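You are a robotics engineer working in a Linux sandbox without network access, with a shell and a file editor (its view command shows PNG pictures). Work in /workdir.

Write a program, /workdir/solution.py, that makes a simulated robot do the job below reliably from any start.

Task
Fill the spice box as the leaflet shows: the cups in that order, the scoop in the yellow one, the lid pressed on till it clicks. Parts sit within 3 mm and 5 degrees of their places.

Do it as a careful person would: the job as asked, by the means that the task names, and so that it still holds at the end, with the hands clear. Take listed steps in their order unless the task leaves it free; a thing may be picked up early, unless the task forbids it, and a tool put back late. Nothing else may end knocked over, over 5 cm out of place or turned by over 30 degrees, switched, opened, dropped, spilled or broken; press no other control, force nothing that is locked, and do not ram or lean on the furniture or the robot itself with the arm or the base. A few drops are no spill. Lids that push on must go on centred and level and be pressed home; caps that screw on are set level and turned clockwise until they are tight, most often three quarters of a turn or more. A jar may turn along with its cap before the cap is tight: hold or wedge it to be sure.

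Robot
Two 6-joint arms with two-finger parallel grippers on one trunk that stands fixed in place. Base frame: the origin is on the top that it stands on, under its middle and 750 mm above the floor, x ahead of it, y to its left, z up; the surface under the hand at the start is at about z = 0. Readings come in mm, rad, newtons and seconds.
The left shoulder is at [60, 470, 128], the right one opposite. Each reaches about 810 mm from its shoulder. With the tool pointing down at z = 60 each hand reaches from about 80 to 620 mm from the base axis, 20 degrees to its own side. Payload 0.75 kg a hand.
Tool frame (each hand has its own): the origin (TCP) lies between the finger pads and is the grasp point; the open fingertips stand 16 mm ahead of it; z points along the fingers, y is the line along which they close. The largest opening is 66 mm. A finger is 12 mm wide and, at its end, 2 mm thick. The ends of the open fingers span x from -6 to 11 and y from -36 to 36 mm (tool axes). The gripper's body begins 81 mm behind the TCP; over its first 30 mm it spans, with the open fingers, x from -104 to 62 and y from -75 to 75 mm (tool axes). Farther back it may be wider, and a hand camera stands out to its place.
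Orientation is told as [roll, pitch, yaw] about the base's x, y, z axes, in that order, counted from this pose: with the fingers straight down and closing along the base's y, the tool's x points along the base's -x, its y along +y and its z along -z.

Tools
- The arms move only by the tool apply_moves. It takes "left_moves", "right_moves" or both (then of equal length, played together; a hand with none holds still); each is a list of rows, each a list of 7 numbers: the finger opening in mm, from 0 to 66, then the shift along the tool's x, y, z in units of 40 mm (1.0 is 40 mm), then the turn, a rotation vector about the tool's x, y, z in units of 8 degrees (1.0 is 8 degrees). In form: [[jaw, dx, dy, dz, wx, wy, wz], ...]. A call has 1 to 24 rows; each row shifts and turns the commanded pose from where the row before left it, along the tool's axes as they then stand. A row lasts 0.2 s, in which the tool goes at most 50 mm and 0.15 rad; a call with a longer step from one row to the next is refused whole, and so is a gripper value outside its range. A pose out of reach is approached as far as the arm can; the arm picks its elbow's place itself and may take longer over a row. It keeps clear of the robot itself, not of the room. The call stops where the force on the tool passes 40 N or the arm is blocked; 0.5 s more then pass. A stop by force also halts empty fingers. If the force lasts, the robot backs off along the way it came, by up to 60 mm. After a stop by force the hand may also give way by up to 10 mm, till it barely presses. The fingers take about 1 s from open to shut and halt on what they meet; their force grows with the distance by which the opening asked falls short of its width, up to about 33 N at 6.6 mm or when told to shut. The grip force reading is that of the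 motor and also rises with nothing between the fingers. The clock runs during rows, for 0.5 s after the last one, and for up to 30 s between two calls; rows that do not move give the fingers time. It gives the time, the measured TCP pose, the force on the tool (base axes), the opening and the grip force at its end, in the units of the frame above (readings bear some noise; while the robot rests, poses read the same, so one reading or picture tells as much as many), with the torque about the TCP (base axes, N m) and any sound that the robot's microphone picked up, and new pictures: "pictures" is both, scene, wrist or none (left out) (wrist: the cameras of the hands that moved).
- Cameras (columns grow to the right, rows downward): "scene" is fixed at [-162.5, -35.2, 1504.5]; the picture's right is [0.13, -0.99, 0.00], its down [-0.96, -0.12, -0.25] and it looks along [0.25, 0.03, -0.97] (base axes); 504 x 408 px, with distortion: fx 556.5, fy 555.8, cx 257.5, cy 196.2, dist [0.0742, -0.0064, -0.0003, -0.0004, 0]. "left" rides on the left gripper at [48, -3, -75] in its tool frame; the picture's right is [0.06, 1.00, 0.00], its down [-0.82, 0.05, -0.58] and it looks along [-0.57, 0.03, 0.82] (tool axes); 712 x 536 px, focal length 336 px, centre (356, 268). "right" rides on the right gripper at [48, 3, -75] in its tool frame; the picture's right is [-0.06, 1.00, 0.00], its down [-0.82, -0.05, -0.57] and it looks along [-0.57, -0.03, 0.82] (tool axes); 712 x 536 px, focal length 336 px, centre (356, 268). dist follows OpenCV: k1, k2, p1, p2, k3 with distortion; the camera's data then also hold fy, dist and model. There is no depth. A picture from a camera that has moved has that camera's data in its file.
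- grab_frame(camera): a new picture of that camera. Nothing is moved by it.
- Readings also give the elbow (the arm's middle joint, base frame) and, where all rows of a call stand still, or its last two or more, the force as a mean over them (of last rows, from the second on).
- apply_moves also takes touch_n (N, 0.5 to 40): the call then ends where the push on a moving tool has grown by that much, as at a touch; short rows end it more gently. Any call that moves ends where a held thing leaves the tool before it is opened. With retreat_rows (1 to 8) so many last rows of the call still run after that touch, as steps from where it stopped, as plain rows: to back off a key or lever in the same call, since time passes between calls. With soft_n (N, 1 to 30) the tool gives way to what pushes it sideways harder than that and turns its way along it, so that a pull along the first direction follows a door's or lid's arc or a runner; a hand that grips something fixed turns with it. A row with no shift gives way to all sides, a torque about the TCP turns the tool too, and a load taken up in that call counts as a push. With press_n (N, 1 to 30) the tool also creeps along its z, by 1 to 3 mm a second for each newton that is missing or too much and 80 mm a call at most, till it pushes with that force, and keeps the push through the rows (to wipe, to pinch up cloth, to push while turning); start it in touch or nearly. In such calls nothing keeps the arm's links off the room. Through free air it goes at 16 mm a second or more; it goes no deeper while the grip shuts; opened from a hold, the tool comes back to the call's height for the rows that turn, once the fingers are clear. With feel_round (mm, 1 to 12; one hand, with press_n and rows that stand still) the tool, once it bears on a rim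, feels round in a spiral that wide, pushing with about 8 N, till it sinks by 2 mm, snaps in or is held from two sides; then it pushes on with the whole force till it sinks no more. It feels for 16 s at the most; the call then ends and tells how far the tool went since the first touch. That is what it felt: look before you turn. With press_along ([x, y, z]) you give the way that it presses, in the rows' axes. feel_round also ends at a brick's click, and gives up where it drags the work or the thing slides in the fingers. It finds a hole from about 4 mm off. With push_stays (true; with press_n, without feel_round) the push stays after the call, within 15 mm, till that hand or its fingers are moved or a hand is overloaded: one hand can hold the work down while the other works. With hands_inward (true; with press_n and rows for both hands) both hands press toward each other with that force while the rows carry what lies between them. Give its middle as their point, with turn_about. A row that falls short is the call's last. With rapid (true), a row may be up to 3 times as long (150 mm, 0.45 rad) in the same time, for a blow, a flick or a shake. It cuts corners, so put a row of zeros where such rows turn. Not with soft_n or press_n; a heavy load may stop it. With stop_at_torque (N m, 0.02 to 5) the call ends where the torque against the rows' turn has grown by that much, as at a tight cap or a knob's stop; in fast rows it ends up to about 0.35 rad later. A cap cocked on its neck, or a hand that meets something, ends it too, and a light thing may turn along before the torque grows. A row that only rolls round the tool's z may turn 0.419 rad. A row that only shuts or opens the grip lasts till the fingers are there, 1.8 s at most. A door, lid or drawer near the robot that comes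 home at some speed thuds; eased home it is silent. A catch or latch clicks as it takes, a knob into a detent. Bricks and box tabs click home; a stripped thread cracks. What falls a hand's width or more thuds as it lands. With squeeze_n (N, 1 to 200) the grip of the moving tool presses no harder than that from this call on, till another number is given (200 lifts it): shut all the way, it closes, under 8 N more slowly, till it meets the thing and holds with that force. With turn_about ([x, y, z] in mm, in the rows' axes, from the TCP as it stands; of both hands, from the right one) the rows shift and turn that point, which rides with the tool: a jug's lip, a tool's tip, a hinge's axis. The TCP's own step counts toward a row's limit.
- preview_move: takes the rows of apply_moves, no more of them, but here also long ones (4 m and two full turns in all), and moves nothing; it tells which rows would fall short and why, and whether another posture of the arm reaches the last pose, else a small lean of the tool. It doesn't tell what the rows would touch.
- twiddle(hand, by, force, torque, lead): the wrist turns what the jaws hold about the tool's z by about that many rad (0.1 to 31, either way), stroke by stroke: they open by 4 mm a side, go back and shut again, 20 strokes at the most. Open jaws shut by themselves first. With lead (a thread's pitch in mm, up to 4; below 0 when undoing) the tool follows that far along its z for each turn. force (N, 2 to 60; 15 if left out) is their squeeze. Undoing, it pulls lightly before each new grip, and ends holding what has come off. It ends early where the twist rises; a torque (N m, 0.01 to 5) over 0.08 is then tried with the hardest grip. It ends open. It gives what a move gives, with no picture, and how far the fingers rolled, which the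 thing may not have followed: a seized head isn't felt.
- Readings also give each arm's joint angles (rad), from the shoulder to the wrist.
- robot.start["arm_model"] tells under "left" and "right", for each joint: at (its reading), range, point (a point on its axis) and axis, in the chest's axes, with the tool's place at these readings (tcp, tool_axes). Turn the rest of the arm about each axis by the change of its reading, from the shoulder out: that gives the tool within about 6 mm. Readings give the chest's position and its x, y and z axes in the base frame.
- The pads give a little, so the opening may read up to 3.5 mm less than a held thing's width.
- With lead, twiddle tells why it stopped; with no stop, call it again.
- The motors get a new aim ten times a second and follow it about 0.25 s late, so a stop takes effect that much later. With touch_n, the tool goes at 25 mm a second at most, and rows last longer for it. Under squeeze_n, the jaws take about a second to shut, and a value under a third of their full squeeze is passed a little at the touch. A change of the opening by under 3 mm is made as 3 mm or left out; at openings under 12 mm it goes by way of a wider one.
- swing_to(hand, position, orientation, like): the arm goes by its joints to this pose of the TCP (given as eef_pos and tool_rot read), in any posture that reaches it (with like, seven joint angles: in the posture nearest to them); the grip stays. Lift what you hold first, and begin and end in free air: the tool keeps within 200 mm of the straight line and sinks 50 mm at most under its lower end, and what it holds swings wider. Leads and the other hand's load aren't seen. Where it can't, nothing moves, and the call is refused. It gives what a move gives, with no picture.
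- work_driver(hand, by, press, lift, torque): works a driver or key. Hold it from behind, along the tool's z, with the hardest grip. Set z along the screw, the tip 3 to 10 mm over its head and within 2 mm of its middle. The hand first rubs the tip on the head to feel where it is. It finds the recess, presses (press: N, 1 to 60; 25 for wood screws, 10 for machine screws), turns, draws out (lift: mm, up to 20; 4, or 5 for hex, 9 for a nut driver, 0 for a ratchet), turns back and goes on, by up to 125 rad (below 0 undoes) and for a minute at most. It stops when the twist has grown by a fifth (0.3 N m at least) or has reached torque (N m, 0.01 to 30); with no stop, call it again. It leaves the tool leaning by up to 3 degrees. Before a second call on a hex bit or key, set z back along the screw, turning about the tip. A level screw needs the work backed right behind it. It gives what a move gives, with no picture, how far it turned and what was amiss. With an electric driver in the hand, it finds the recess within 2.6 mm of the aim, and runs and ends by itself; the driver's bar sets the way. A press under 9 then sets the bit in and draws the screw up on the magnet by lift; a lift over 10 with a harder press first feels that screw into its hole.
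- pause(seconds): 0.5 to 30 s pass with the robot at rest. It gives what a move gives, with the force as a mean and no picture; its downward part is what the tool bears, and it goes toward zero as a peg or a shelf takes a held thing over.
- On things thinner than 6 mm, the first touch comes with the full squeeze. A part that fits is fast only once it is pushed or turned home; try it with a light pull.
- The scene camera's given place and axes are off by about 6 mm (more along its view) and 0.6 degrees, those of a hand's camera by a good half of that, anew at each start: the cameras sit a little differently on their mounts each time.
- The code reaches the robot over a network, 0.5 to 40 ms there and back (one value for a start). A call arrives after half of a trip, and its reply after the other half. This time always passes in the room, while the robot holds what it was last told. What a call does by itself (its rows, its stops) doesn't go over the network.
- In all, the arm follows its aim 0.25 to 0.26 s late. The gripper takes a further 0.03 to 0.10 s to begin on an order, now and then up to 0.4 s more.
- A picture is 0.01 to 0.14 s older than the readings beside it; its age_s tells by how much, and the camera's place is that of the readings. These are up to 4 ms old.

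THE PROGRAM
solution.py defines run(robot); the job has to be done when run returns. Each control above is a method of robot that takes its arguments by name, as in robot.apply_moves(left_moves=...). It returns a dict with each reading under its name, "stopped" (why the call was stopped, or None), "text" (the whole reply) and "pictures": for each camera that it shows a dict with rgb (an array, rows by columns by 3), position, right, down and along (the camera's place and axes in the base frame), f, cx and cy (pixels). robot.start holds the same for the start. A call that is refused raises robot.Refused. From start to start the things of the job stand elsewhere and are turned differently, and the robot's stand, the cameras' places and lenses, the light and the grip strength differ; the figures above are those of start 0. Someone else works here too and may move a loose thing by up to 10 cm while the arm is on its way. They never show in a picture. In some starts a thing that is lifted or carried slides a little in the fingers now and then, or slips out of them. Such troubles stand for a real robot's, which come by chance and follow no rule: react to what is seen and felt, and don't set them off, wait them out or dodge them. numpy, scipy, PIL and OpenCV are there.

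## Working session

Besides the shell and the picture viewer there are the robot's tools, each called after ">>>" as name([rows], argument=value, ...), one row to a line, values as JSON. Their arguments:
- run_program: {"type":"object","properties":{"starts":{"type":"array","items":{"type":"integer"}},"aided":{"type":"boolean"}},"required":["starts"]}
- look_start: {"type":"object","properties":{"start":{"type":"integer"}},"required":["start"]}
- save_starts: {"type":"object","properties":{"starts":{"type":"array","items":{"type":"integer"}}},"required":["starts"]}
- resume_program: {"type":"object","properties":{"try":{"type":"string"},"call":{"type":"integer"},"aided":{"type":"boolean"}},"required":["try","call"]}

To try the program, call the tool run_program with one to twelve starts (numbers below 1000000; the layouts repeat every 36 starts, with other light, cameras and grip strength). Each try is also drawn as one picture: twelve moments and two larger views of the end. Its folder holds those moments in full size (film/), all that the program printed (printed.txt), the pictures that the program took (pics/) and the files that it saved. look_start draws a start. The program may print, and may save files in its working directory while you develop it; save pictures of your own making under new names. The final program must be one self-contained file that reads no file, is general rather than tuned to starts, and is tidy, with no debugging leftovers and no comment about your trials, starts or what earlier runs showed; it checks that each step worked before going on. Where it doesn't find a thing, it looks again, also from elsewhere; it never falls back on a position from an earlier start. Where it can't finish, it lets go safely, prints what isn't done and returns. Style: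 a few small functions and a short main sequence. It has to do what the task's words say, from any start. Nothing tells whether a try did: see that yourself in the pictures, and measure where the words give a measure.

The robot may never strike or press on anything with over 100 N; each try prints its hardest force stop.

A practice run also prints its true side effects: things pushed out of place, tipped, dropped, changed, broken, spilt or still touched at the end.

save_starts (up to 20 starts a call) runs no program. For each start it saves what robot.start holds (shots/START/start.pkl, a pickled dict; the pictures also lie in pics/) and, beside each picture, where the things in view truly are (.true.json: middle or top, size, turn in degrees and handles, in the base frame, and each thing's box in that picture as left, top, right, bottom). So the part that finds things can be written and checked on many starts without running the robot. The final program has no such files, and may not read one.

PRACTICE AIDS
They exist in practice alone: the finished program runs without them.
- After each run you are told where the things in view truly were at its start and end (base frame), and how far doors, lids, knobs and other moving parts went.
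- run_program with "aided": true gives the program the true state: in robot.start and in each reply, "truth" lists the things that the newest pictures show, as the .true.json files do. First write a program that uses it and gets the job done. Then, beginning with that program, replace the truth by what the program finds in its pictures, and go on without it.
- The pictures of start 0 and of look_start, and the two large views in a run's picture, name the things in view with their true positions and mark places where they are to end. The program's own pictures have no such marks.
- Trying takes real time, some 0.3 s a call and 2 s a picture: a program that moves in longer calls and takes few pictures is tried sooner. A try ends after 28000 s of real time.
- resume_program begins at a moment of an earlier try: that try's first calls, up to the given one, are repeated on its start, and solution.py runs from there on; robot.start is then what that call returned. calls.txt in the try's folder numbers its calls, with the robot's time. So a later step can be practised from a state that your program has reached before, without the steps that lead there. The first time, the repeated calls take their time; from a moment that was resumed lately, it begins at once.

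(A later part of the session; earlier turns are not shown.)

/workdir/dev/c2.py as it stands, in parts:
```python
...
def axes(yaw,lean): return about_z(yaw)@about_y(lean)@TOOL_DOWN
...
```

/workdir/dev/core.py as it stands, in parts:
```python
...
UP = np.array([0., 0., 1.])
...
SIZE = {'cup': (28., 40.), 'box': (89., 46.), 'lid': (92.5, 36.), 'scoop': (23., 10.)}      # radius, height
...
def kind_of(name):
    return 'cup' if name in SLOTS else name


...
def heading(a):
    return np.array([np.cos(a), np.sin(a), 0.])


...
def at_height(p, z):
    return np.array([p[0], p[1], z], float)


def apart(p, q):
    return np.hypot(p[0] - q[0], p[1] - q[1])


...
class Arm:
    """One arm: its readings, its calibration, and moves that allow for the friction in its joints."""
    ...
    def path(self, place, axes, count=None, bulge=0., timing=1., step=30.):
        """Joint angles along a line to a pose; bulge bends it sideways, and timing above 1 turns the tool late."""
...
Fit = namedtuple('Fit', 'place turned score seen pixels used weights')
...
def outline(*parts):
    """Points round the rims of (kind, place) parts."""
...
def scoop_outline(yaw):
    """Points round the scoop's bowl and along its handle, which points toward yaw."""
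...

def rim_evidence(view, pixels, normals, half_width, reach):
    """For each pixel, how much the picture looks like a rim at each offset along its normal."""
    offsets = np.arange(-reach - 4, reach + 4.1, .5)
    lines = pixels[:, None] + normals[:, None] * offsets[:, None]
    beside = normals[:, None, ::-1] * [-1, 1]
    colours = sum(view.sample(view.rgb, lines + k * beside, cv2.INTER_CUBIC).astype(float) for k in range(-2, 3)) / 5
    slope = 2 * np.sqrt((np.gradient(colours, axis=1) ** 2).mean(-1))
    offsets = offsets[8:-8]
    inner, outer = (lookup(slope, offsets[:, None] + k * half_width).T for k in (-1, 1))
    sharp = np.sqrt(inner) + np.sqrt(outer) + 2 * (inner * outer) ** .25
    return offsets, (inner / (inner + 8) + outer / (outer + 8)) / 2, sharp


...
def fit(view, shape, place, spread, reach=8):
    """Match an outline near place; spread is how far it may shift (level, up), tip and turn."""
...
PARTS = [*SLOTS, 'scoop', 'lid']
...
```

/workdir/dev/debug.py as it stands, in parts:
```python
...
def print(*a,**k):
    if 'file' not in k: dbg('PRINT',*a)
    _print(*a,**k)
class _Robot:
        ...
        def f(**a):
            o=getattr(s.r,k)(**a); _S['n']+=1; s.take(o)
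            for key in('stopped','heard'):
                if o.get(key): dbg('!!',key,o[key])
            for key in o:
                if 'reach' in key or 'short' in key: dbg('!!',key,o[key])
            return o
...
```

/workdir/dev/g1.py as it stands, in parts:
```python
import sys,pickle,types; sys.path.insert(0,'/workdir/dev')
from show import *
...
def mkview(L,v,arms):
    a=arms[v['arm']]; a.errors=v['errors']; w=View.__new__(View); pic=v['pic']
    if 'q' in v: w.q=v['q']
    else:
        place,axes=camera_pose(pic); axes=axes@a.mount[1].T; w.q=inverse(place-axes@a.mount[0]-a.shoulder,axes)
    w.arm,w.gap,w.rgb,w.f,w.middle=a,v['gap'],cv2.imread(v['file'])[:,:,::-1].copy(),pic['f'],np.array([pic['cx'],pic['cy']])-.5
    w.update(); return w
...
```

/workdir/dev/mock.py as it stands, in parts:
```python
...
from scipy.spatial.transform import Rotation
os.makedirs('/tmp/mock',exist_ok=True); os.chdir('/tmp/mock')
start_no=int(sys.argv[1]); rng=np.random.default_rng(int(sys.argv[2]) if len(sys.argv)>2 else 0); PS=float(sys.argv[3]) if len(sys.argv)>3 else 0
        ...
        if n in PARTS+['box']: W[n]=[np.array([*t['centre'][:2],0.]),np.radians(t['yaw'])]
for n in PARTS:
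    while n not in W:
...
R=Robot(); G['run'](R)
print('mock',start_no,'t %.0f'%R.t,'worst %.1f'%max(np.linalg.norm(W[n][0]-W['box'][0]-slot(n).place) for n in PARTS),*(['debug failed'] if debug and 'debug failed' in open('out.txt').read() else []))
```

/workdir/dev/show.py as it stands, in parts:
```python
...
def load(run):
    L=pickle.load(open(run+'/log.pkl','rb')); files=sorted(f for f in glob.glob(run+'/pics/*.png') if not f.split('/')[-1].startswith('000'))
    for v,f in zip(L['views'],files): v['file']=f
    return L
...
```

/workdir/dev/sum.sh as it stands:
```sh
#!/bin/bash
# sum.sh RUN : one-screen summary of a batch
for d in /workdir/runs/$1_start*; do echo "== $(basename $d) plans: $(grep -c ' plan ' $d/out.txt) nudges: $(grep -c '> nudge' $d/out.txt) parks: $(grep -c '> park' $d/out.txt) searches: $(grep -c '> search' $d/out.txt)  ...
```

View /workdir/runs/017_start32/film.png

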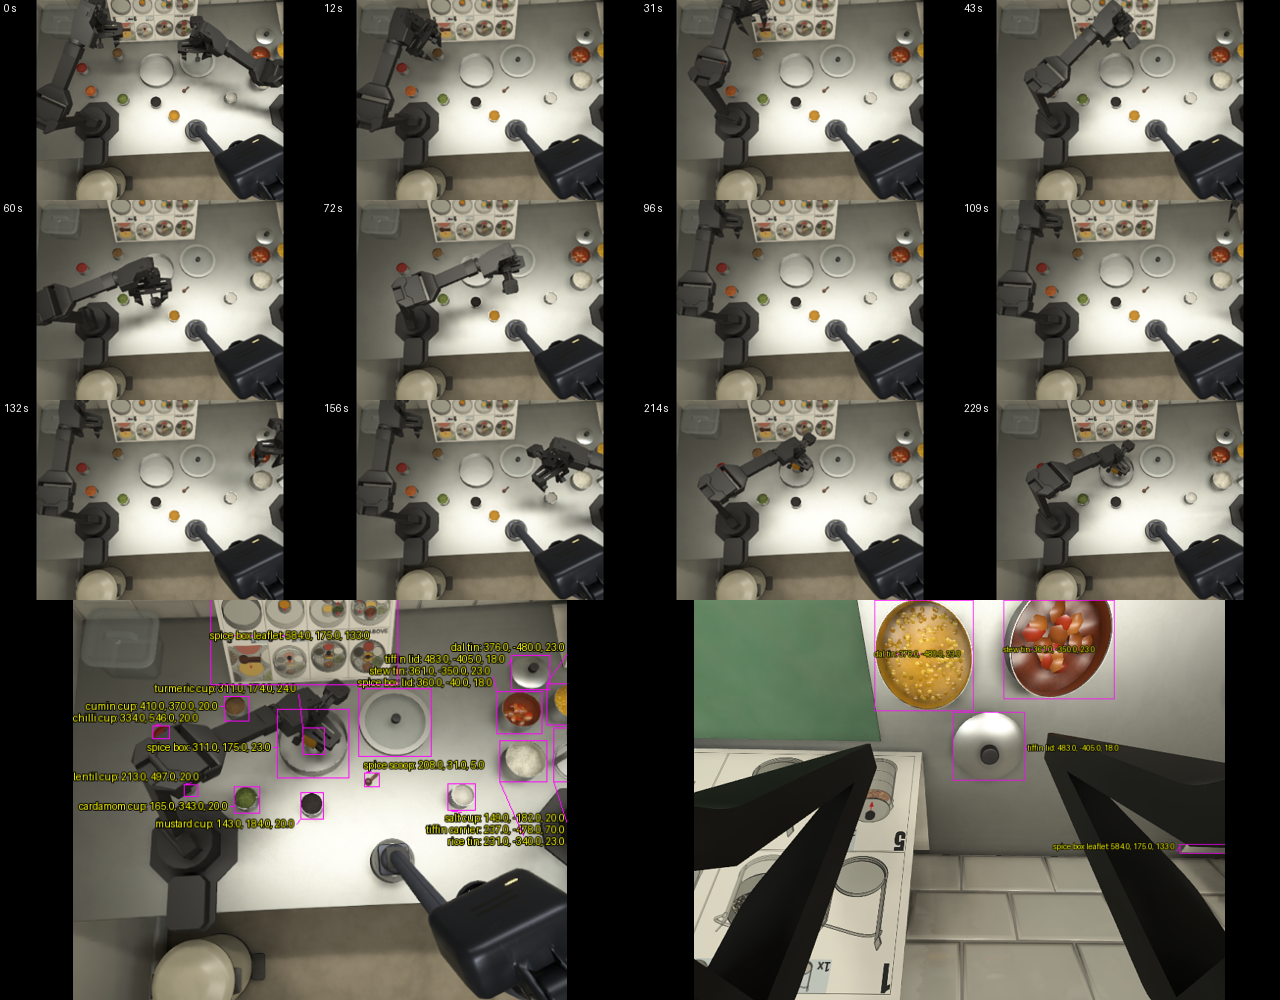

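```bash
cd /workdir && sed -i "s#os.makedirs('/tmp/mock',exist_ok=True); os.chdir('/tmp/mock')#D='/tmp/mock/'+sys.argv[1]; os.makedirs(D,exist_ok=True); os.chdir(D)#; s#for n in PARTS),\*#for n in PARTS[:-1]),*#" dev/mock.py && export OMP_NUM_THREADS=1 OPENBLAS_NUM_THREADS=1 && seq 0 35 | xargs -P2 -I{} sh -c 'python3 dev/mock.py {} 1 0 2>&1 | tail -3 | tr "\n" " " | cut -c1-200 | tr -d "\n"; echo " parks $(grep -c "> park" /tmp/mock/{}/out.txt) nudges $(grep -c "> nudge" /tmp/mock/{}/out.txt) maxcost $(grep -o "cost [0-9.]*" /tmp/mock/{}/out.txt | cut -c6- | sort -n | tail -1)"' | paste - - | cut -c1-240
```

```text
mock 1 t 486 worst 1.0  parks 0 nudges 1 maxcost 2.6	    print('mock',start_no,'t %.0f'%R.t,'worst %.1f'%max(np.linalg.norm(W[n][0]-W['box'][0]-slot(n).place) for n in PARTS[:-1]),*(['debug failed'] if debug and 'debug failed' in open('out.
mock 2 t 473 worst 0.9  parks 0 nudges 1 maxcost 2.6	mock 3 t 492 worst 0.7  parks 0 nudges 1 maxcost 3.8
mock 4 t 472 worst 0.8  parks 0 nudges 0 maxcost 2.6	mock 5 t 459 worst 1.5  parks 0 nudges 0 maxcost 17.3
mock 6 t 495 worst 0.9  parks 0 nudges 0 maxcost 2.7	mock 7 t 470 worst 1.2  parks 0 nudges 1 maxcost 3.3
    print('mock',start_no,'t %.0f'%R.t,'worst %.1f'%max(np.linalg.norm(W[n][0]-W['box'][0]-slot(n).place) for n in PARTS[:-1]),*(['debug failed'] if debug and 'debug failed' in open('out.txt').read()  parks 0 nudges 0 maxcost 	mock 9 t 495 
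mock 10 t 499 worst 1.1  parks 0 nudges 1 maxcost 2.6	mock 11 t 504 worst 0.7  parks 1 nudges 0 maxcost 4.5
mock 12 t 489 worst 0.9  parks 0 nudges 0 maxcost 2.6	mock 13 t 481 worst 0.6  parks 0 nudges 1 maxcost 2.8
mock 14 t 475 worst 0.6  parks 0 nudges 1 maxcost 2.5	mock 16 t 480 worst 1.0  parks 0 nudges 1 maxcost 2.6
mock 15 t 459 worst 0.9  parks 0 nudges 0 maxcost 2.8	mock 17 t 476 worst 1.4  parks 0 nudges 0 maxcost 7.6
mock 18 t 486 worst 0.8  parks 0 nudges 1 maxcost 9.0	mock 19 t 470 worst 0.7  parks 0 nudges 1 maxcost 10.7
mock 21 t 467 worst 1.1  parks 0 nudges 0 maxcost 2.7	mock 20 t 481 worst 0.7  parks 0 nudges 0 maxcost 3.3
mock 23 t 498 worst 0.5  parks 0 nudges 2 maxcost 2.6	    print('mock',start_no,'t %.0f'%R.t,'worst %.1f'%max(np.linalg.norm(W[n][0]-W['box'][0]-slot(n).place) for n in PARTS[:-1]),*(['debug failed'] if debug and 'debug failed' in open('out
mock 24 t 459 worst 1.8  parks 0 nudges 0 maxcost 19.5	mock 25 t 490 worst 0.9  parks 0 nudges 1 maxcost 3.0
mock 26 t 468 worst 0.6  parks 0 nudges 0 maxcost 0.3	mock 27 t 445 worst 0.5  parks 0 nudges 0 maxcost 2.6
mock 28 t 456 worst 0.9  parks 0 nudges 0 maxcost 17.8	mock 29 t 440 worst 0.8  parks 0 nudges 0 maxcost 27.3
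mock 30 t 510 worst 1.0  parks 0 nudges 1 maxcost 2.7	mock 31 t 485 worst 0.8  parks 0 nudges 1 maxcost 35.0
mock 32 t 524 worst 0.6  parks 1 nudges 2 maxcost 2.6	mock 33 t 531 worst 0.7  parks 0 nudges 3 maxcost 21.9
mock 34 t 512 worst 0.9  parks 0 nudges 2 maxcost 2.7	mock 35 t 508 worst 0.9  parks 0 nudges 0 maxcost 2.7
```

```bash
cd /workdir && for s in 0 8 22; do python3 dev/mock.py $s 1 0 2>&1 | tail -2 | cut -c1-200; done; ls shots | tr '\n' ' '; for s in 5 24 28 29 31 33 19; do echo $s; grep -E "cost [0-9][0-9]" /tmp/mock/$s/out.txt | cut -c1-150; done
```

```text
                                                                               ~^^^^^^^
KeyError: 'box'
                                                                               ~^^^^^^^
KeyError: 'box'
                                                                               ~^^^^^^^
KeyError: 'box'
0 1 10 11 12 13 14 15 16 17 18 19 2 20 21 22 23 24 25 26 27 28 29 3 30 31 32 33 34 35 4 5 6 7 8 9 5
 207 #146   plan salt cost 17.3 right lean 24 flip True yaws [105. 309.] from [  49. -324.    0.] to [338. -75.   4.]
24
 378 #290   plan scoop cost 19.5 right lean 12 flip True yaws [256.  90.] from [449. -90.   0.] to [311. -25.  31.]
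28
 136 #88   plan turmeric cost 17.8 right lean 24 flip False yaws [60.  0.] from [ 100. -328.    0.] to [310. -25.   4.]
29
 198 #144   plan salt cost 27.3 right lean 24 flip True yaws [ 60. 309.] from [  84. -335.    0.] to [339. -75.   4.]
31
 407 #310   plan scoop cost 35.0 right lean 24 flip False yaws [-16. -90.] from [ 113. -348.    0.] to [310. -25.  31.]
33
 208 #146   plan salt cost 21.9 right lean 24 flip True yaws [ 60. 309.] from [  87. -333.    0.] to [339.  26.   4.]
19
 395 #306   plan scoop cost 10.7 right lean 12 flip True yaws [86. 90.] from [ 180. -342.    0.] to [311. -25.  31.]
```

```bash
cd /workdir && sed -i "s#^for n in PARTS:\$#W.setdefault('box',[np.array([310.,75. if start_no==22 else -25.,0.]),0.])\nfor n in PARTS:#" dev/mock.py && for s in 0 8 22; do python3 dev/mock.py $s 1 0.2 2>&1 | tail -1 | cut -c1-200; done
```

```text
mock 0 t 533 worst 0.5
mock 8 t 545 worst 0.8
mock 22 t 513 worst 0.5
```

>>> run_program(starts=[1,32,17,28,29,31,33,24], aided=true)

```text
start 1: the program ran to its end; ended at 655 s after 413 calls; force stops 0; side effects: none; picture: runs/018_start1/film.png
truly, at the start (base frame, mm): turmeric cup middle [96.0, -241.0, 20.0], turned -155.0 degrees; chilli cup middle [148.0, 317.0, 20.0], turned 1.0 degrees; salt cup middle [372.0, -365.0, 20.0], turned 90.0 degrees; cardamom cup middle [132.0, 183.0, 20.0], turned 6.0 degrees; lentil cup middle [414.0, 173.0, 20.0], turned 117.0 degrees; mustard cup middle [372.0, 393.0, 20.0], turned 96.0 degrees; cumin cup middle [230.0, 422.0, 20.0], turned 95.0 degrees; spice scoop middle [205.0, -295.0, 5.0], turned 169.0 degrees; spice box lid middle [359.0, -205.0, 18.0], turned -102.0 degrees; spice box middle [310.0, 25.0, 23.0], turned -90.0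 degrees; spice box leaflet middle [584.0, 25.0, 133.0], turned -90.0 degrees; rice tin middle [231.0, -490.0, 23.0], turned -90.0 degrees; stew tin middle [361.0, -500.0, 23.0], turned -90.0 degrees
truly, at the end (base frame, mm): turmeric cup middle [310.0, 25.0, 24.0], turned -65.0 degrees; chilli cup middle [367.0, 27.0, 24.0], turned -123.0 degrees; salt cup middle [340.0, -25.0, 24.0], turned -172.0 degrees; cardamom cup middle [282.0, -25.0, 24.0], turned 150.0 degrees; lentil cup middle [253.0, 26.0, 24.0], turned -63.0 degrees; mustard cup middle [282.0, 75.0, 24.0], turned 59.0 degrees; cumin cup middle [339.0, 76.0, 24.0], turned 149.0 degrees; spice scoop middle [311.0, 25.0, 36.0], turned -89.0 degrees; spice box lid middle [310.0, 25.0, 52.0], turned -86.0 degrees; pan lid middle [570.0, 485.0, 106.0], turned -94.0 degrees; stew tin middle [361.0, -500.0, 23.0], turned -90.0 degrees; clear tub middle [570.0, 485.0, 50.0], turned -94.0 degrees; tiffin lid middle [483.0, -555.0, 18.0], turned -90.0 degrees; rice tin middle [231.0, -490.0, 23.0], turned -90.0 degrees; dal tin middle [376.0, -630.0, 23.0], turned -90.0 degrees; tiffin carrier middle [237.0, -630.0, 70.0], turned -90.0 degrees
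cumin: stopped in row 10 (left hand): the held thing left the tool; the commanded pose is now the measured one

start 32: the program ran to its end; ended at 607 s after 387 calls; force stops 0; side effects: none; picture: runs/018_start32/film.png
truly, at the start (base frame, mm): turmeric cup middle [73.0, 99.0, 20.0], turned 147.0 degrees; chilli cup middle [334.0, 546.0, 20.0], turned 156.0 degrees; salt cup middle [149.0, -182.0, 20.0], turned -130.0 degrees; cardamom cup middle [165.0, 343.0, 20.0], turned -96.0 degrees; lentil cup middle [213.0, 497.0, 20.0], turned -61.0 degrees; mustard cup middle [143.0, 184.0, 20.0], turned 179.0 degrees; cumin cup middle [410.0, 370.0, 20.0], turned -109.0 degrees; spice scoop middle [208.0, 31.0, 5.0], turned -50.0 degrees; spice box lid middle [360.0, -40.0, 18.0], turned -96.0 degrees; spice box middle [310.0, 175.0, 23.0], turned -90.0 degrees; spice box leaflet middle [584.0, 175.0, 133.0], turned -90.0 degrees; rice tin middle [231.0, -340.0, 23.0], turned -90.0 degrees; stew tin middle [361.0, -350.0, 23.0], turned -90.0 degrees; pan lid middle [570.0, 635.0, 106.0], turned -94.0 degrees
truly, at the end (base frame, mm): turmeric cup middle [310.0, 174.0, 24.0], turned 42.0 degrees; chilli cup middle [368.0, 174.0, 24.0], turned -30.0 degrees; salt cup middle [339.0, 125.0, 24.0], turned -150.0 degrees; cardamom cup middle [282.0, 124.0, 24.0], turned 19.0 degrees; lentil cup middle [252.0, 174.0, 24.0], turned -76.0 degrees; mustard cup middle [282.0, 224.0, 24.0], turned -156.0 degrees; cumin cup middle [339.0, 224.0, 24.0], turned -55.0 degrees; spice scoop middle [310.0, 174.0, 36.0], turned -90.0 degrees; spice box lid middle [310.0, 174.0, 52.0], turned 129.0 degrees; dal tin middle [376.0, -480.0, 23.0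], turned -90.0 degrees; stew tin middle [361.0, -350.0, 23.0], turned -90.0 degrees; tiffin lid middle [483.0, -405.0, 18.0], turned -90.0 degrees; tiffin carrier middle [237.0, -478.0, 70.0], turned -91.0 degrees; rice tin middle [231.0, -340.0, 23.0], turned -90.0 degrees; pan lid middle [570.0, 635.0, 106.0], turned -94.0 degrees; clear tub middle [570.0, 635.0, 50.0], turned -94.0 degrees

start 17: the program ran to its end; ended at 473 s after 247 calls; force stops 0; side effects: none; picture: runs/018_start17/film.png
truly, at the start (base frame, mm): turmeric cup middle [297.0, -240.0, 20.0], turned 16.0 degrees; salt cup middle [137.0, -34.0, 20.0], turned -124.0 degrees; cardamom cup middle [203.0, 141.0, 20.0], turned 53.0 degrees; lentil cup middle [377.0, 141.0, 20.0], turned -84.0 degrees; mustard cup middle [115.0, 235.0, 20.0], turned 155.0 degrees; cumin cup middle [283.0, 252.0, 20.0], turned 15.0 degrees; spice scoop middle [459.0, -176.0, 5.0], turned 138.0 degrees; spice box lid middle [528.0, -350.0, 18.0], turned 118.0 degrees; spice box leaflet middle [529.0, 88.0, 133.0], turned -93.0 degrees; spice box middle [310.0, -25.0, 23.0], turned -90.0 degrees; stew tin middle [361.0, -550.0, 23.0], turned -90.0 degrees; rice tin middle [231.0, -540.0, 23.0], turned -90.0 degrees; pan lid middle [570.0, 435.0, 106.0], turned -94.0 degrees; clear tub middle [570.0, 435.0, 50.0], turned -94.0 degrees
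truly, at the end (base frame, mm): turmeric cup middle [310.0, -25.0, 24.0], turned 32.0 degrees; chilli cup middle [107.0, 141.0, 20.0], turned -172.0 degrees; salt cup middle [137.0, -34.0, 20.0], turned -124.0 degrees; cardamom cup middle [283.0, -76.0, 24.0], turned -178.0 degrees; lentil cup middle [377.0, 141.0, 20.0], turned -84.0 degrees; mustard cup middle [115.0, 235.0, 20.0], turned 155.0 degrees; cumin cup middle [283.0, 252.0, 20.0], turned 15.0 degrees; spice scoop middle [459.0, -176.0, 5.0], turned 138.0 degrees; spice box lid middle [528.0, -350.0, 18.0], turned 118.0 degrees; pan lid middle [570.0, 435.0, 106.0], turned -94.0 degrees; stew tin middle [361.0, -550.0, 23.0], turned -90.0 degrees; clear tub middle [570.0, 435.0, 50.0], turned -94.0 degrees; rice tin middle [231.0, -540.0, 23.0], turned -90.0 degrees; tiffin lid middle [483.0, -605.0, 18.0], turned -90.0 degrees; dal tin middle [376.0, -680.0, 23.0], turned -90.0 degrees; tiffin carrier middle [237.0, -680.0, 70.0], turned -90.0 degrees
Stopped: the salt could not be put in its place. Not done: salt, chilli, cumin, mustard, lentil, scoop, lid.

start 28: the program ran to its end; ended at 621 s after 406 calls; force stops 0; side effects: none; picture: runs/018_start28/film.png
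truly, at the start (base frame, mm): turmeric cup middle [100.0, -328.0, 20.0], turned -46.0 degrees; chilli cup middle [326.0, 322.0, 20.0], turned 37.0 degrees; salt cup middle [242.0, -415.0, 20.0], turned 4.0 degrees; cardamom cup middle [139.0, -97.0, 20.0], turned -98.0 degrees; lentil cup middle [420.0, 279.0, 20.0], turned 51.0 degrees; mustard cup middle [241.0, 186.0, 20.0], turned -119.0 degrees; cumin cup middle [418.0, 169.0, 20.0], turned 85.0 degrees; spice scoop middle [36.0, -105.0, 5.0], turned -46.0 degrees; spice box lid middle [353.0, -239.0, 18.0], turned -83.0 degrees; spice box middle [310.0, -25.0, 23.0], turned -90.0 degrees; spice box leaflet middle [587.0, -9.0, 133.0], turned -90.0 degrees; rice tin middle [231.0, -540.0, 23.0], turned -90.0 degrees; stew tin middle [361.0, -550.0, 23.0], turned -90.0 degrees
truly, at the end (base frame, mm): turmeric cup middle [310.0, -26.0, 24.0], turned -106.0 degrees; chilli cup middle [368.0, -25.0, 24.0], turned -76.0 degrees; salt cup middle [339.0, -76.0, 24.0], turned 119.0 degrees; cardamom cup middle [282.0, -75.0, 24.0], turned -104.0 degrees; lentil cup middle [253.0, -26.0, 24.0], turned -129.0 degrees; mustard cup middle [282.0, 24.0, 24.0], turned -110.0 degrees; cumin cup middle [339.0, 24.0, 24.0], turned 157.0 degrees; spice scoop middle [310.0, -24.0, 36.0], turned -90.0 degrees; spice box lid middle [311.0, -25.0, 52.0], turned -68.0 degrees; pan lid middle [570.0, 435.0, 106.0], turned -94.0 degrees; stew tin middle [361.0, -550.0, 23.0], turned -90.0 degrees; clear tub middle [570.0, 435.0, 50.0], turned -94.0 degrees; rice tin middle [231.0, -540.0, 23.0], turned -90.0 degrees; tiffin lid middle [483.0, -605.0, 18.0], turned -90.0 degrees; dal tin middle [376.0, -680.0, 23.0], turned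 -90.0 degrees; tiffin carrier middle [237.0, -680.0, 70.0], turned -90.0 degrees

start 29: the program ran to its end; ended at 860 s after 522 calls; force stops 0; side effects: none; picture: runs/018_start29/film.png
truly, at the start (base frame, mm): turmeric cup middle [138.0, 47.0, 20.0], turned -16.0 degrees; chilli cup middle [141.0, 253.0, 20.0], turned -23.0 degrees; salt cup middle [84.0, -335.0, 20.0], turned 21.0 degrees; cardamom cup middle [133.0, -100.0, 20.0], turned 137.0 degrees; lentil cup middle [196.0, 155.0, 20.0], turned -172.0 degrees; mustard cup middle [357.0, 124.0, 20.0], turned -54.0 degrees; cumin cup middle [287.0, 331.0, 20.0], turned -66.0 degrees; spice scoop middle [255.0, -426.0, 5.0], turned 138.0 degrees; spice box lid middle [336.0, -265.0, 18.0], turned -72.0 degrees; spice box middle [310.0, -25.0, 23.0], turned -90.0 degrees; spice box leaflet middle [584.0, -25.0, 133.0], turned -90.0 degrees; pan lid middle [570.0, 435.0, 106.0], turned -94.0 degrees
truly, at the end (base frame, mm): turmeric cup middle [313.0, -26.0, 24.0], turned -31.0 degrees; chilli cup middle [369.0, -25.0, 24.0], turned -167.0 degrees; salt cup middle [340.0, -75.0, 24.0], turned -90.0 degrees; cardamom cup middle [283.0, -77.0, 24.0], turned 132.0 degrees; lentil cup middle [254.0, -27.0, 24.0], turned -111.0 degrees; mustard cup middle [282.0, 23.0, 24.0], turned -58.0 degrees; cumin cup middle [339.0, 24.0, 24.0], turned -147.0 degrees; spice scoop middle [312.0, -27.0, 36.0], turned -91.0 degrees; spice box lid middle [336.0, -265.0, 18.0], turned -72.0 degrees; pan lid middle [570.0, 435.0, 106.0], turned -94.0 degrees; stew tin middle [361.0, -550.0, 23.0], turned -90.0 degrees; clear tub middle [570.0, 435.0, 50.0], turned -94.0 degrees; rice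 tin middle [231.0, -540.0, 23.0], turned -90.0 degrees; tiffin lid middle [483.0, -605.0, 18.0], turned -90.0 degrees; dal tin middle [376.0, -680.0, 23.0], turned -90.0 degrees; tiffin carrier middle [237.0, -680.0, 70.0], turned -90.0 degrees
chilli: stopped in row 10 (left hand): the held thing left the tool; the commanded pose is now the measured one
scoop: the scoop is not in its place
Stopped: the scoop is nowhere to be seen. Not done: scoop, lid.

start 31: the program ran to its end; ended at 658 s after 425 calls; force stops 0; side effects: none; picture: runs/018_start31/film.png
truly, at the start (base frame, mm): turmeric cup middle [144.0, -81.0, 20.0], turned 120.0 degrees; chilli cup middle [90.0, 313.0, 20.0], turned -45.0 degrees; salt cup middle [194.0, -245.0, 20.0], turned -83.0 degrees; cardamom cup middle [158.0, 182.0, 20.0], turned -142.0 degrees; lentil cup middle [444.0, 261.0, 20.0], turned -158.0 degrees; mustard cup middle [157.0, 21.0, 20.0], turned 19.0 degrees; cumin cup middle [258.0, 145.0, 20.0], turned -179.0 degrees; spice scoop middle [113.0, -348.0, 5.0], turned -16.0 degrees; spice box lid middle [366.0, -233.0, 18.0], turned -90.0 degrees; spice box middle [310.0, -25.0, 23.0], turned -90.0 degrees; spice box leaflet middle [584.0, -25.0, 133.0], turned -90.0 degrees; pan lid middle [570.0, 435.0, 106.0], turned -94.0 degrees; clear tub middle [570.0, 435.0, 50.0], turned -94.0 degrees
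truly, at the end (base frame, mm): turmeric cup middle [310.0, -25.0, 24.0], turned 105.0 degrees; chilli cup middle [368.0, -25.0, 24.0], turned -141.0 degrees; salt cup middle [338.0, -75.0, 24.0], turned -12.0 degrees; cardamom cup middle [282.0, -75.0, 24.0], turned 4.0 degrees; lentil cup middle [253.0, -25.0, 24.0], turned 22.0 degrees; mustard cup middle [282.0, 25.0, 24.0], turned 43.0 degrees; cumin cup middle [339.0, 25.0, 24.0], turned 130.0 degrees; spice scoop middle [113.0, -348.0, 5.0], turned -16.0 degrees; spice box lid middle [366.0, -233.0, 18.0], turned -90.0 degrees; pan lid middle [570.0, 435.0, 106.0], turned -94.0 degrees; stew tin middle [361.0, -550.0, 23.0], turned -90.0 degrees; clear tub middle [570.0, 435.0, 50.0], turned -94.0 degrees; rice tin middle [231.0, -540.0, 23.0], turned -90.0 degrees; tiffin lid middle [483.0, -605.0, 18.0], turned -90.0 degrees; dal tin middle [376.0, -680.0, 23.0], turned -90.0 degrees; tiffin carrier middle [237.0, -680.0, 70.0], turned -90.0 degrees
scoop: out of reach
scoop: out of reach
scoop: out of reach
scoop: out of reach
scoop: out of reach
scoop: out of reach
scoop: out of reach
scoop: out of reach
scoop: out of reach
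scoop: out of reach
scoop: out of reach
scoop: out of reach
scoop: out of reach
scoop: out of reach
Stopped: the scoop could not be put in its place. Not done: scoop, lid.

start 33: the program ran to its end; ended at 701 s after 442 calls; force stops 0; side effects: none; picture: runs/018_start33/film.png
truly, at the start (base frame, mm): turmeric cup middle [98.0, 116.0, 20.0], turned 142.0 degrees; chilli cup middle [331.0, 229.0, 20.0], turned 41.0 degrees; salt cup middle [87.0, -333.0, 20.0], turned -13.0 degrees; cardamom cup middle [285.0, 335.0, 20.0], turned -119.0 degrees; lentil cup middle [184.0, 281.0, 20.0], turned 177.0 degrees; mustard cup middle [207.0, 433.0, 20.0], turned 173.0 degrees; cumin cup middle [381.0, 349.0, 20.0], turned -42.0 degrees; spice scoop middle [179.0, -71.0, 5.0], turned -138.0 degrees; spice box lid middle [353.0, -253.0, 18.0], turned 105.0 degrees; spice box middle [310.0, 75.0, 23.0], turned -90.0 degrees; spice box leaflet middle [584.0, 75.0, 133.0], turned -90.0 degrees; stew tin middle [361.0, -450.0, 23.0], turned -90.0 degrees; rice tin middle [231.0, -440.0, 23.0], turned -90.0 degrees
truly, at the end (base frame, mm): turmeric cup middle [311.0, 73.0, 24.0], turned 142.0 degrees; chilli cup middle [367.0, 73.0, 24.0], turned -89.0 degrees; salt cup middle [338.0, 22.0, 24.0], turned -123.0 degrees; cardamom cup middle [282.0, 24.0, 24.0], turned -25.0 degrees; lentil cup middle [254.0, 74.0, 24.0], turned -125.0 degrees; mustard cup middle [282.0, 123.0, 24.0], turned 137.0 degrees; cumin cup middle [339.0, 121.0, 24.0], turned -153.0 degrees; spice scoop middle [310.0, 73.0, 36.0], turned -91.0 degrees; spice box lid middle [310.0, 73.0, 52.0], turned 16.0 degrees; stew tin middle [361.0, -450.0, 23.0], turned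 -90.0 degrees; pan lid middle [570.0, 535.0, 106.0], turned -94.0 degrees; tiffin lid middle [483.0, -505.0, 18.0], turned -90.0 degrees; dal tin middle [376.0, -580.0, 23.0], turned -90.0 degrees; rice tin middle [231.0, -440.0, 23.0], turned -90.0 degrees; clear tub middle [570.0, 535.0, 50.0], turned -94.0 degrees; tiffin carrier middle [237.0, -580.0, 70.0], turned -90.0 degrees
scoop: the fingers missed the scoop

start 24: the program ran to its end; ended at 647 s after 435 calls; force stops 0; side effects: none; picture: runs/018_start24/film.png
truly, at the start (base frame, mm): turmeric cup middle [158.0, -126.0, 20.0], turned 116.0 degrees; chilli cup middle [418.0, 223.0, 20.0], turned -157.0 degrees; salt cup middle [276.0, -420.0, 20.0], turned -90.0 degrees; cardamom cup middle [115.0, 105.0, 20.0], turned 25.0 degrees; lentil cup middle [303.0, 150.0, 20.0], turned -94.0 degrees; mustard cup middle [304.0, 247.0, 20.0], turned -104.0 degrees; cumin cup middle [353.0, 339.0, 20.0], turned 29.0 degrees; spice scoop middle [449.0, -90.0, 5.0], turned 76.0 degrees; spice box lid middle [361.0, -260.0, 18.0], turned -87.0 degrees; spice box middle [311.0, -25.0, 23.0], turned -90.0 degrees; spice box leaflet middle [584.0, -25.0, 133.0], turned -90.0 degrees; stew tin middle [361.0, -550.0, 23.0], turned -90.0 degrees; rice tin middle [231.0, -540.0, 23.0], turned -90.0 degrees
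truly, at the end (base frame, mm): turmeric cup middle [311.0, -25.0, 24.0], turned 101.0 degrees; chilli cup middle [368.0, -25.0, 24.0], turned -165.0 degrees; salt cup middle [339.0, -74.0, 24.0], turned 24.0 degrees; cardamom cup middle [283.0, -75.0, 24.0], turned 155.0 degrees; lentil cup middle [253.0, -23.0, 24.0], turned -50.0 degrees; mustard cup middle [282.0, 24.0, 24.0], turned -111.0 degrees; cumin cup middle [339.0, 25.0, 24.0], turned -52.0 degrees; spice scoop middle [311.0, -25.0, 36.0], turned -90.0 degrees; spice box lid middle [311.0, -24.0, 52.0], turned -58.0 degrees; pan lid middle [570.0, 435.0, 106.0], turned -94.0 degrees; stew tin middle [361.0, -550.0, 23.0], turned -90.0 degrees; clear tub middle [570.0, 435.0, 50.0], turned -94.0 degrees; rice tin middle [231.0, -540.0, 23.0], turned -90.0 degrees; tiffin lid middle [483.0, -605.0, 18.0], turned -90.0 degrees; dal tin middle [376.0, -680.0, 23.0], turned -90.0 degrees; tiffin carrier middle [237.0, -680.0, 70.0], turned -90.0 degrees
```

```bash
cd /workdir; dev/sum.sh 018 | grep -v "out of reach"; echo; awk '/put_in salt/,0' runs/018_start17/out.txt | head -22 | cut -c1-150; echo; awk '/put_in scoop/,0' runs/018_start31/out.txt | head -22 | cut -c1-260
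```

```text
== 018_start1 plans: 10 nudges: 0 parks: 0 searches: 1 snap at: press 15 snap
 400 #237 PRINT cumin: stopped in row 10 (left hand): the held thing left the tool; the commanded pose is now the measured one
 655 #413 END turm[0. 0.] card[ 0.6 -0.4] salt[ 1.4 -0.4] chil[-0.2 2.] cumi[0.4 1.4] must[0.6 0.4] lent[0.2 1.] scoo[1. 0.] yaw -89 lid[0. 0.]
== 018_start17 plans: 9 nudges: 0 parks: 0 searches: 7 snap at: 
 464 #245 PRINT Stopped: the salt could not be put in its place. Not done: salt, chilli, cumin, mustard, lentil, scoop, lid.
 473 #247 END turm[-1. 0.] card[ 0.6 -1.4]
== 018_start24 plans: 9 nudges: 0 parks: 0 searches: 0 snap at: press 15 snap
 647 #435 END turm[ 0. -1.] card[ 0.6 -1.4] salt[-0.6 -0.4] chil[-0.2 -1.] cumi[-0.6 -0.6] must[-0.4 -1.6] lent[-0.8 1.] scoo[ 0. -1.] yaw -90 lid[0. 0.]
== 018_start28 plans: 10 nudges: 0 parks: 0 searches: 0 snap at: press 15 snap
 621 #406 END turm[-1. -1.] card[-0.4 -0.4] salt[-0.6 -1.4] chil[-0.2 0.] cumi[-0.6 -0.6] must[-0.4 -0.6] lent[-0.8 -1.] scoo[-1. 1.] yaw -90 lid[0. 0.]
== 018_start29 plans: 9 nudges: 1 parks: 0 searches: 2 snap at: 
 353 #221 PRINT chilli: stopped in row 10 (left hand): the held thing left the tool; the commanded pose is now the measured one
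 629 #421 PRINT scoop: the scoop is not in its place
 854 #521 PRINT Stopped: the scoop is nowhere to be seen. Not done: scoop, lid.
 860 #522 END turm[2. 0.] card[ 0.6 -1.4] salt[0.4 0.6] chil[0.8 1.] cumi[-0.6 0.4] must[-0.4 -0.6] lent[ 0.2 -1.] scoo[ 1. -1.] yaw -91
== 018_start31 plans: 21 nudges: 1 parks: 0 searches: 0 snap at: 
 653 #423 PRINT Stopped: the scoop could not be put in its place. Not done: scoop, lid.
 658 #425 END turm[0. 0.] card[ 0.6 -0.4] salt[-0.6 -0.4] chil[0.8 0.] cumi[0.4 0.4] must[0.6 0.4] lent[ 0.2 -0.]
== 018_start32 plans: 10 nudges: 0 parks: 1 searches: 0 snap at: press 6 snap
 607 #387 END turm[0. 0.] card[ 0.6 -0.4] salt[0.4 0.6] chil[0.8 0.] cumi[0.4 0.4] must[0.6 0.4] lent[-0.8 -0.] scoo[0. 0.] yaw -90 lid[0. 0.]
== 018_start33 plans: 10 nudges: 0 parks: 0 searches: 1 snap at: press 15 snap
 559 #356 PRINT scoop: the fingers missed the scoop
 701 #442 END turm[1. 0.] card[0.6 0.6] salt[-0.6 -1.4] chil[-0.2 0.] cumi[ 0.4 -1.6] must[0.6 0.4] lent[1.2 1.] scoo[0. 0.] yaw -91 lid[0. 0.]

 284 #163  > put_in salt
 284 #163   plan salt cost 0.1 right lean 0 flip False yaws [ 15. 129.] from [133. -34.   0.] to [335. -76.   4.]
 284 #163   > approach salt
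 291 #165    follow  l 27 [387.1 440.3 249.3] e [-1.6 -1.  -0.7] x [ 1  3 -5  4 -2  4] ++-+++ F [-8.2, -0.6, -6.6]
 297 #167    follow  r 25 [129.7 -37.6 110.1] e [-2.5  0.3  0.1] x [ 1  3 -5 -3 -6 -2] ++-+++ F [-1.2, -12.3, -3.1]
 298 #169    look view 32 right
 298 #169    note nothing
 300 #170    follow  r 5 [132.8 -34.9  74.4] e [-0.1 -0.7  2.4] x [ 3  4  2 -3 -5  3] -++--- F [0.0, 2.5, 5.2]
 301 #172    look view 33 right
 301 #172    note nothing
 301 #172   > search salt
 304 #173    follow  r 4 [133.7 -38.3 105.7] e [-3.1 -1.2  0.7] x [  4   9 -12  -2   0   2] ----+- F [-0.9, -0.1, -6.7]
 311 #175    follow  r 30 [204.9 -79.1 252.7] e [-3.1 -2.4  2.7] x [  4  13 -10   3   1   1] ----+- F [-1.2, -1.5, -4.5]
 312 #177    look view 34 right
 312 #177    note salt[-3.  -0.7]
 312 #177   plan salt cost 0.1 right lean 0 flip False yaws [ 15. 129.] from [134. -35.   0.] to [335. -76.   4.]
 312 #177   > approach salt
 322 #179    follow  r 30 [132.5 -36.6 111.3] e [-0.9 -1.6  1.3] x [ 4  6 -5 -1  1 10] +++--+ F [1.7, 0.9, 4.4]
 323 #181    look view 35 right
 323 #181    note nothing
 326 #182    follow  r 5 [132.6 -34.7  74.6] e [ 0.5 -0.8  2.6] x [ 2  3  4 -1 -5  9] +++--+ F [0.7, 2.2, 4.6]
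 327 #184    look view 36 right

 562 #352  > put_in scoop
 562 #352   plan scoop cost 25.0 right lean 24 flip False yaws [-16. -90.] from [ 119. -347.    0.] to [315. -24.  31.]
 562 #352   > approach scoop
 569 #354    follow  l 25 [386.2 439.  248.2] e [-2.3 -2.5 -1.8] x [  7   7 -13   0   5  14] ++--++ F [-7.8, -0.4, -4.7]
 574 #355    follow  r 20 [ 134.8 -351.6  109.9] e [ 1.3 -1.2 -0.1] x [6 2 0 2 5 9] +-++-+ F [7.6, 3.0, 1.0]
 575 #357    look view 55 right
 575 #357    note scoo[5.8 0.4] yaw -15.9/-16.0
 577 #358    !! right hand out of reach, approached as far as the arm can row 3 (row 3: the arm would meet the robot's body; short by 11.0 mm and 0.0 rad)
 577 #358   PRINT scoop: out of reach
 577 #358   plan scoop cost 25.9 right lean 24 flip False yaws [-16. -90.] from [ 119. -348.    0.] to [315. -24.  31.]
 577 #358   > approach scoop
 580 #360    follow  r 6 [ 133.3 -352.4  110.5] e [ 0.  -1.   0.5] x [ 0  8 -1  5  1  1] --+-+- F [5.9, 5.3, 0.7]
 581 #362    look view 56 right
 581 #362    note scoo[ 5.7 -0. ] yaw -15.8/-16.0
 583 #363    !! right hand out of reach, approached as far as the arm can row 3 (row 3: the arm would meet the robot's body; short by 11.0 mm and 0.0 rad)
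 583 #363   PRINT scoop: out of reach
 583 #363   plan scoop cost 26.2 right lean 24 flip False yaws [-16. -90.] from [ 119. -348.    0.] to [315. -24.  31.]
 583 #363   > approach scoop
 586 #365    follow  r 6 [ 133.4 -351.5  110.1] e [ 0.9 -0.1  0.1] x [-1  2  0  1  4  6] +-++++ F [7.1, 4.3, -0.5]
 587 #367    look view 57 right
 587 #367    note scoo[6.  0.1] yaw -15.9/-16.0
 588 #368    !! right hand out of reach, approached as far as the arm can row 3 (row 3: the arm would meet the robot's body; short by 11.0 mm and 0.0 rad)
```

```bash
cd /workdir && grep -B7 -A4 "PRINT scoop" runs/018_start29/out.txt | cut -c1-160; echo; grep -B16 -A3 "PRINT scoop" runs/018_start33/out.txt | cut -c1-160
```

```text
 624 #417   grip (12.7,) gap 13.0 0.0 [317.3 -38.1  48.2] F [2.3, 5.0, 1.5]
 626 #418   follow  r 7 [316.  -39.6 100.2] e [-2.   0.4 -4.8] x [  1  -2 -13  -5   6   3] +---++ F [-2.6, -3.0, -5.7]
 628 #419   grip (66,) gap 65.5 0.1 [316.6 -39.4 103.4] F [-2.7, -3.9, -6.2]
 629 #421   look view 64 right
 629 #421   fit 432 reach 14 at [317.57 -30.68   0.75] shift [-0.07 -0.1   0.75] tilt [-0.1  0.1  0. ] score 0.55 seen 0.75
 629 #421   fit 96 reach 8 at [317.62 -30.38  -1.84] shift [ 0.05  0.3  -2.59] tilt [0. 0. 0.] score 0.45 seen 0.56
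 629 #421   fit 96 reach 6 at [318.36 -30.28  -0.38] shift [ 0.4   0.3  -0.86] tilt [0. 0. 0.] score 0.49 seen 0.56
 629 #421   PRINT scoop: the scoop is not in its place
 629 #421   > search scoop
 633 #422    follow  r 14 [ 357.6 -174.8  245.8] e [-0.9 -1.7 -4.2] x [  6   0 -14  -4   6   1] ----+- F [1.2, 1.4, -4.3]
 634 #424    look view 65 right
 634 #424    note lid[ 2.3 -4.3] box[ 6.4 -3.3]

 538 #343  > put_in scoop
 538 #343   plan scoop cost 0.1 left lean 0 flip False yaws [-138.  -90.] from [174. -70.   0.] to [304.  75.  31.]
 538 #343   > approach scoop
 545 #345    follow  l 22 [168.1 -74.  110.5] e [-1.   0.3  0.5] x [ 0  1 -1 -2 -4 -1] -+-+++ F [-4.2, 21.5, -4.2]
 546 #347    look view 55 left
 546 #347    note scoo[-6.6  1.9] yaw -137.7/-138.0
 549 #348    follow  l 8 [167.4 -76.   45.2] e [1.7 0.6 3.2] x [  0  -3  16  -3 -10  -8] -+++-+ F [1.2, -3.3, 4.3]
 550 #350    look view 56 left
 550 #350    note nothing
 553 #351    grip (24.0,) gap 23.8 0.0 [167.1 -75.5  43.8] F [0.4, 0.0, 2.4]
 554 #352    follow ~ l 2 [165.6 -75.3  37.5] e [ 0.7 -1.   1.7] x [  2  -4  20  -2 -14  -7] -++--+ F [1.3, -3.5, 5.0]
 555 #353    follow ~ l 2 [165.5 -73.   27.1] e [-1.5 -0.7 -2.4] x [ 1  0  4  4 -2 -7] -+++-+ F [0.6, -4.2, 4.7]
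 556 #354    follow ~ l 2 [167.4 -74.6  20.2] e [0.3 0.9 1. ] x [ 1  6 -3 -1  6 -7] -+++-+ F [0.2, -2.9, 3.6]
 557 #355    follow ~ l 2 [166.4 -73.8  17.5] e [-0.7  0.  -0. ] x [ 1  8 -9 -1  8 -7] -+--++ F [-2.0, 13.4, 0.4]
 557 #355    glide True miss [-0.1  0.7 -0. ] tilt [-0.1  0.2  0.6]
 559 #356   grip (0, 20) gap 0.0 9.7 [165.7 -73.2  17.3] F [-3.0, 15.5, -0.3]
 559 #356   PRINT scoop: the fingers missed the scoop
 560 #357   grip (12.7,) gap 13.0 0.1 [164.4 -72.7  17.4] F [-2.1, 9.8, 1.8]
 560 #357   > search scoop
 563 #358    follow  l 10 [164.1 -71.5 103.8] e [-1.3 -0.1 -1.2] x [  0   7 -18   0  10  -3] ----++ F [0.0, 1.0, -7.0]
```

```bash
cd /workdir && python3 dev/show.py 018_start17 169 172 018_start29 421 018_start33 350
```

```text
(no output)
```

View /workdir/pics/show.png

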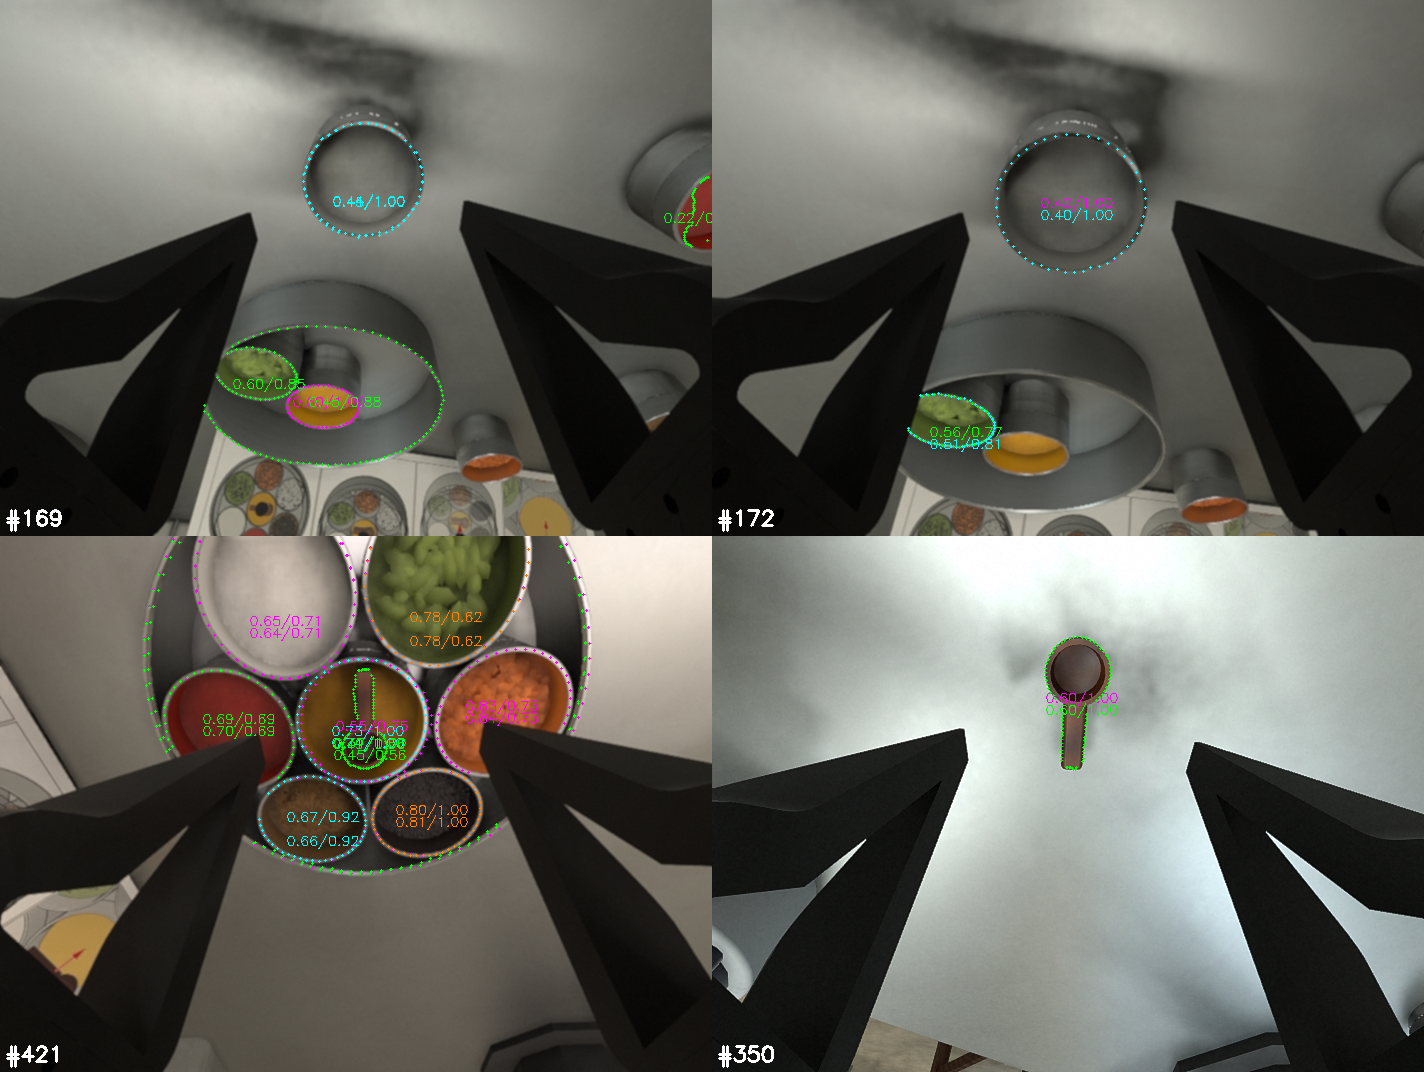

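```bash
cd /workdir && cat > dev/h4.py <<'E'
import sys; sys.path.insert(0,'/workdir/dev')
from g1 import *
import inspect as I,glob
from collections import defaultdict
src=I.getsource(core.rim_evidence); K={}
for k in(8,4):
    g=dict(core.__dict__); exec(src.replace('+ 8)','+ %g)'%k),g); K[k]=g['rim_evidence']
rng=np.random.default_rng(0); E=defaultdict(list)
for run in sys.argv[1:]:
    L=load('/workdir/runs/'+run); arms={n:Arm(types.SimpleNamespace(start=L['start']),n) for n in('left','right')}
    for v in L['views'][24:]:
        if v['gap']<60: continue
        w=mkview(L,v,arms); T={n:(np.array(t['centre'])-SIZE[kind_of(n)][1]/2*UP,t['yaw']) for n,t in v['truth'].items() if n in PARTS+['box']}
        F=[Fit(*f[4]) for f in v['fits'] if f[3] in(12,5) or f[3]==14 and f[2][0]<3]
        if not F: continue
        m=F[0] if len(F)>4 else F[-1]; n0=min(T,key=lambda n:np.linalg.norm(T[n][0]-m.place)); off=at_height(m.place-T[n0][0],0)
        if np.linalg.norm(off)>12: continue
        for n,(p,yaw) in T.items():
            if n=='box' or apart(p+off,w.place+.6*(w.place[2]-p[2])*w.axes[:,2])>(90 if p[2] else 70): continue
            kind=kind_of(n); tag=('salt' if n=='salt' else kind)+(' in' if p[2] else '')
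            a=heading(rng.uniform(0,7))
            for k in K:
                core.rim_evidence=K[k]
                for what,d in(('true',0),('near',25 if kind!='scoop' else 9),('far',75 if kind!='scoop' else 57)):
                    if kind=='scoop': m=fit(w,scoop_outline(np.radians(yaw)),p+off+d*a,(1.5,.2,0,.05),5)
                    else: m=fit(w,outline((kind,np.zeros(3))),p+off+d*a,(2,.7,0,0),12)
                    if m.seen>.45 and (d==0 or min(apart(m.place-off,q[0]) for nn,q in T.items() if kind_of(nn)==kind)>7): E[tag,k,what].append(m.score)
for tag in sorted({t[0] for t in E}):
    for k in K: print('%-9s'%tag,k,'  '.join('%s n%d %s'%(wh,len(E[tag,k,wh]),np.percentile(E[tag,k,wh],q).round(2).tolist()) for wh,q in(('true',[0,3,50]),('near',[50,97,100]),('far',[50,97,100]))))
E
export OMP_NUM_THREADS=1; time python3 dev/h4.py $(ls runs | grep -E "^01[68]_")
```

```text
cup       8 true n146 [0.46, 0.53, 0.71]  near n146 [0.13, 0.17, 0.19]  far n112 [0.09, 0.15, 0.23]
cup       4 true n146 [0.57, 0.63, 0.79]  near n146 [0.2, 0.26, 0.28]  far n112 [0.16, 0.24, 0.3]
cup in    8 true n314 [0.46, 0.58, 0.8]  near n294 [0.17, 0.25, 0.3]  far n244 [0.15, 0.25, 0.29]
cup in    4 true n314 [0.55, 0.68, 0.86]  near n295 [0.25, 0.35, 0.4]  far n242 [0.22, 0.33, 0.38]
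lid       8 true n18 [0.55, 0.56, 0.65]  near n18 [0.13, 0.16, 0.17]  far n14 [0.1, 0.15, 0.15]
lid       4 true n18 [0.63, 0.63, 0.72]  near n18 [0.18, 0.24, 0.25]  far n14 [0.17, 0.24, 0.25]
salt      8 true n39 [0.36, 0.37, 0.65]  near n39 [0.1, 0.15, 0.18]  far n28 [0.08, 0.17, 0.2]
salt      4 true n39 [0.45, 0.48, 0.73]  near n39 [0.16, 0.23, 0.28]  far n28 [0.14, 0.22, 0.23]
salt in   8 true n53 [0.5, 0.51, 0.79]  near n51 [0.16, 0.25, 0.29]  far n36 [0.14, 0.24, 0.28]
salt in   4 true n53 [0.59, 0.61, 0.85]  near n51 [0.23, 0.32, 0.37]  far n37 [0.2, 0.32, 0.36]
scoop     8 true n36 [0.53, 0.55, 0.77]  near n31 [0.24, 0.36, 0.39]  far n33 [0.1, 0.18, 0.23]
scoop     4 true n36 [0.62, 0.64, 0.83]  near n31 [0.31, 0.42, 0.43]  far n33 [0.17, 0.28, 0.29]
scoop in  8 true n10 [0.36, 0.38, 0.53]  near n9 [0.25, 0.33, 0.34]  far n9 [0.2, 0.27, 0.28]
scoop in  4 true n10 [0.47, 0.49, 0.63]  near n10 [0.33, 0.4, 0.41]  far n9 [0.27, 0.36, 0.37]
real	0m29.204s
user	0m28.688s
sys	0m0.327s
```

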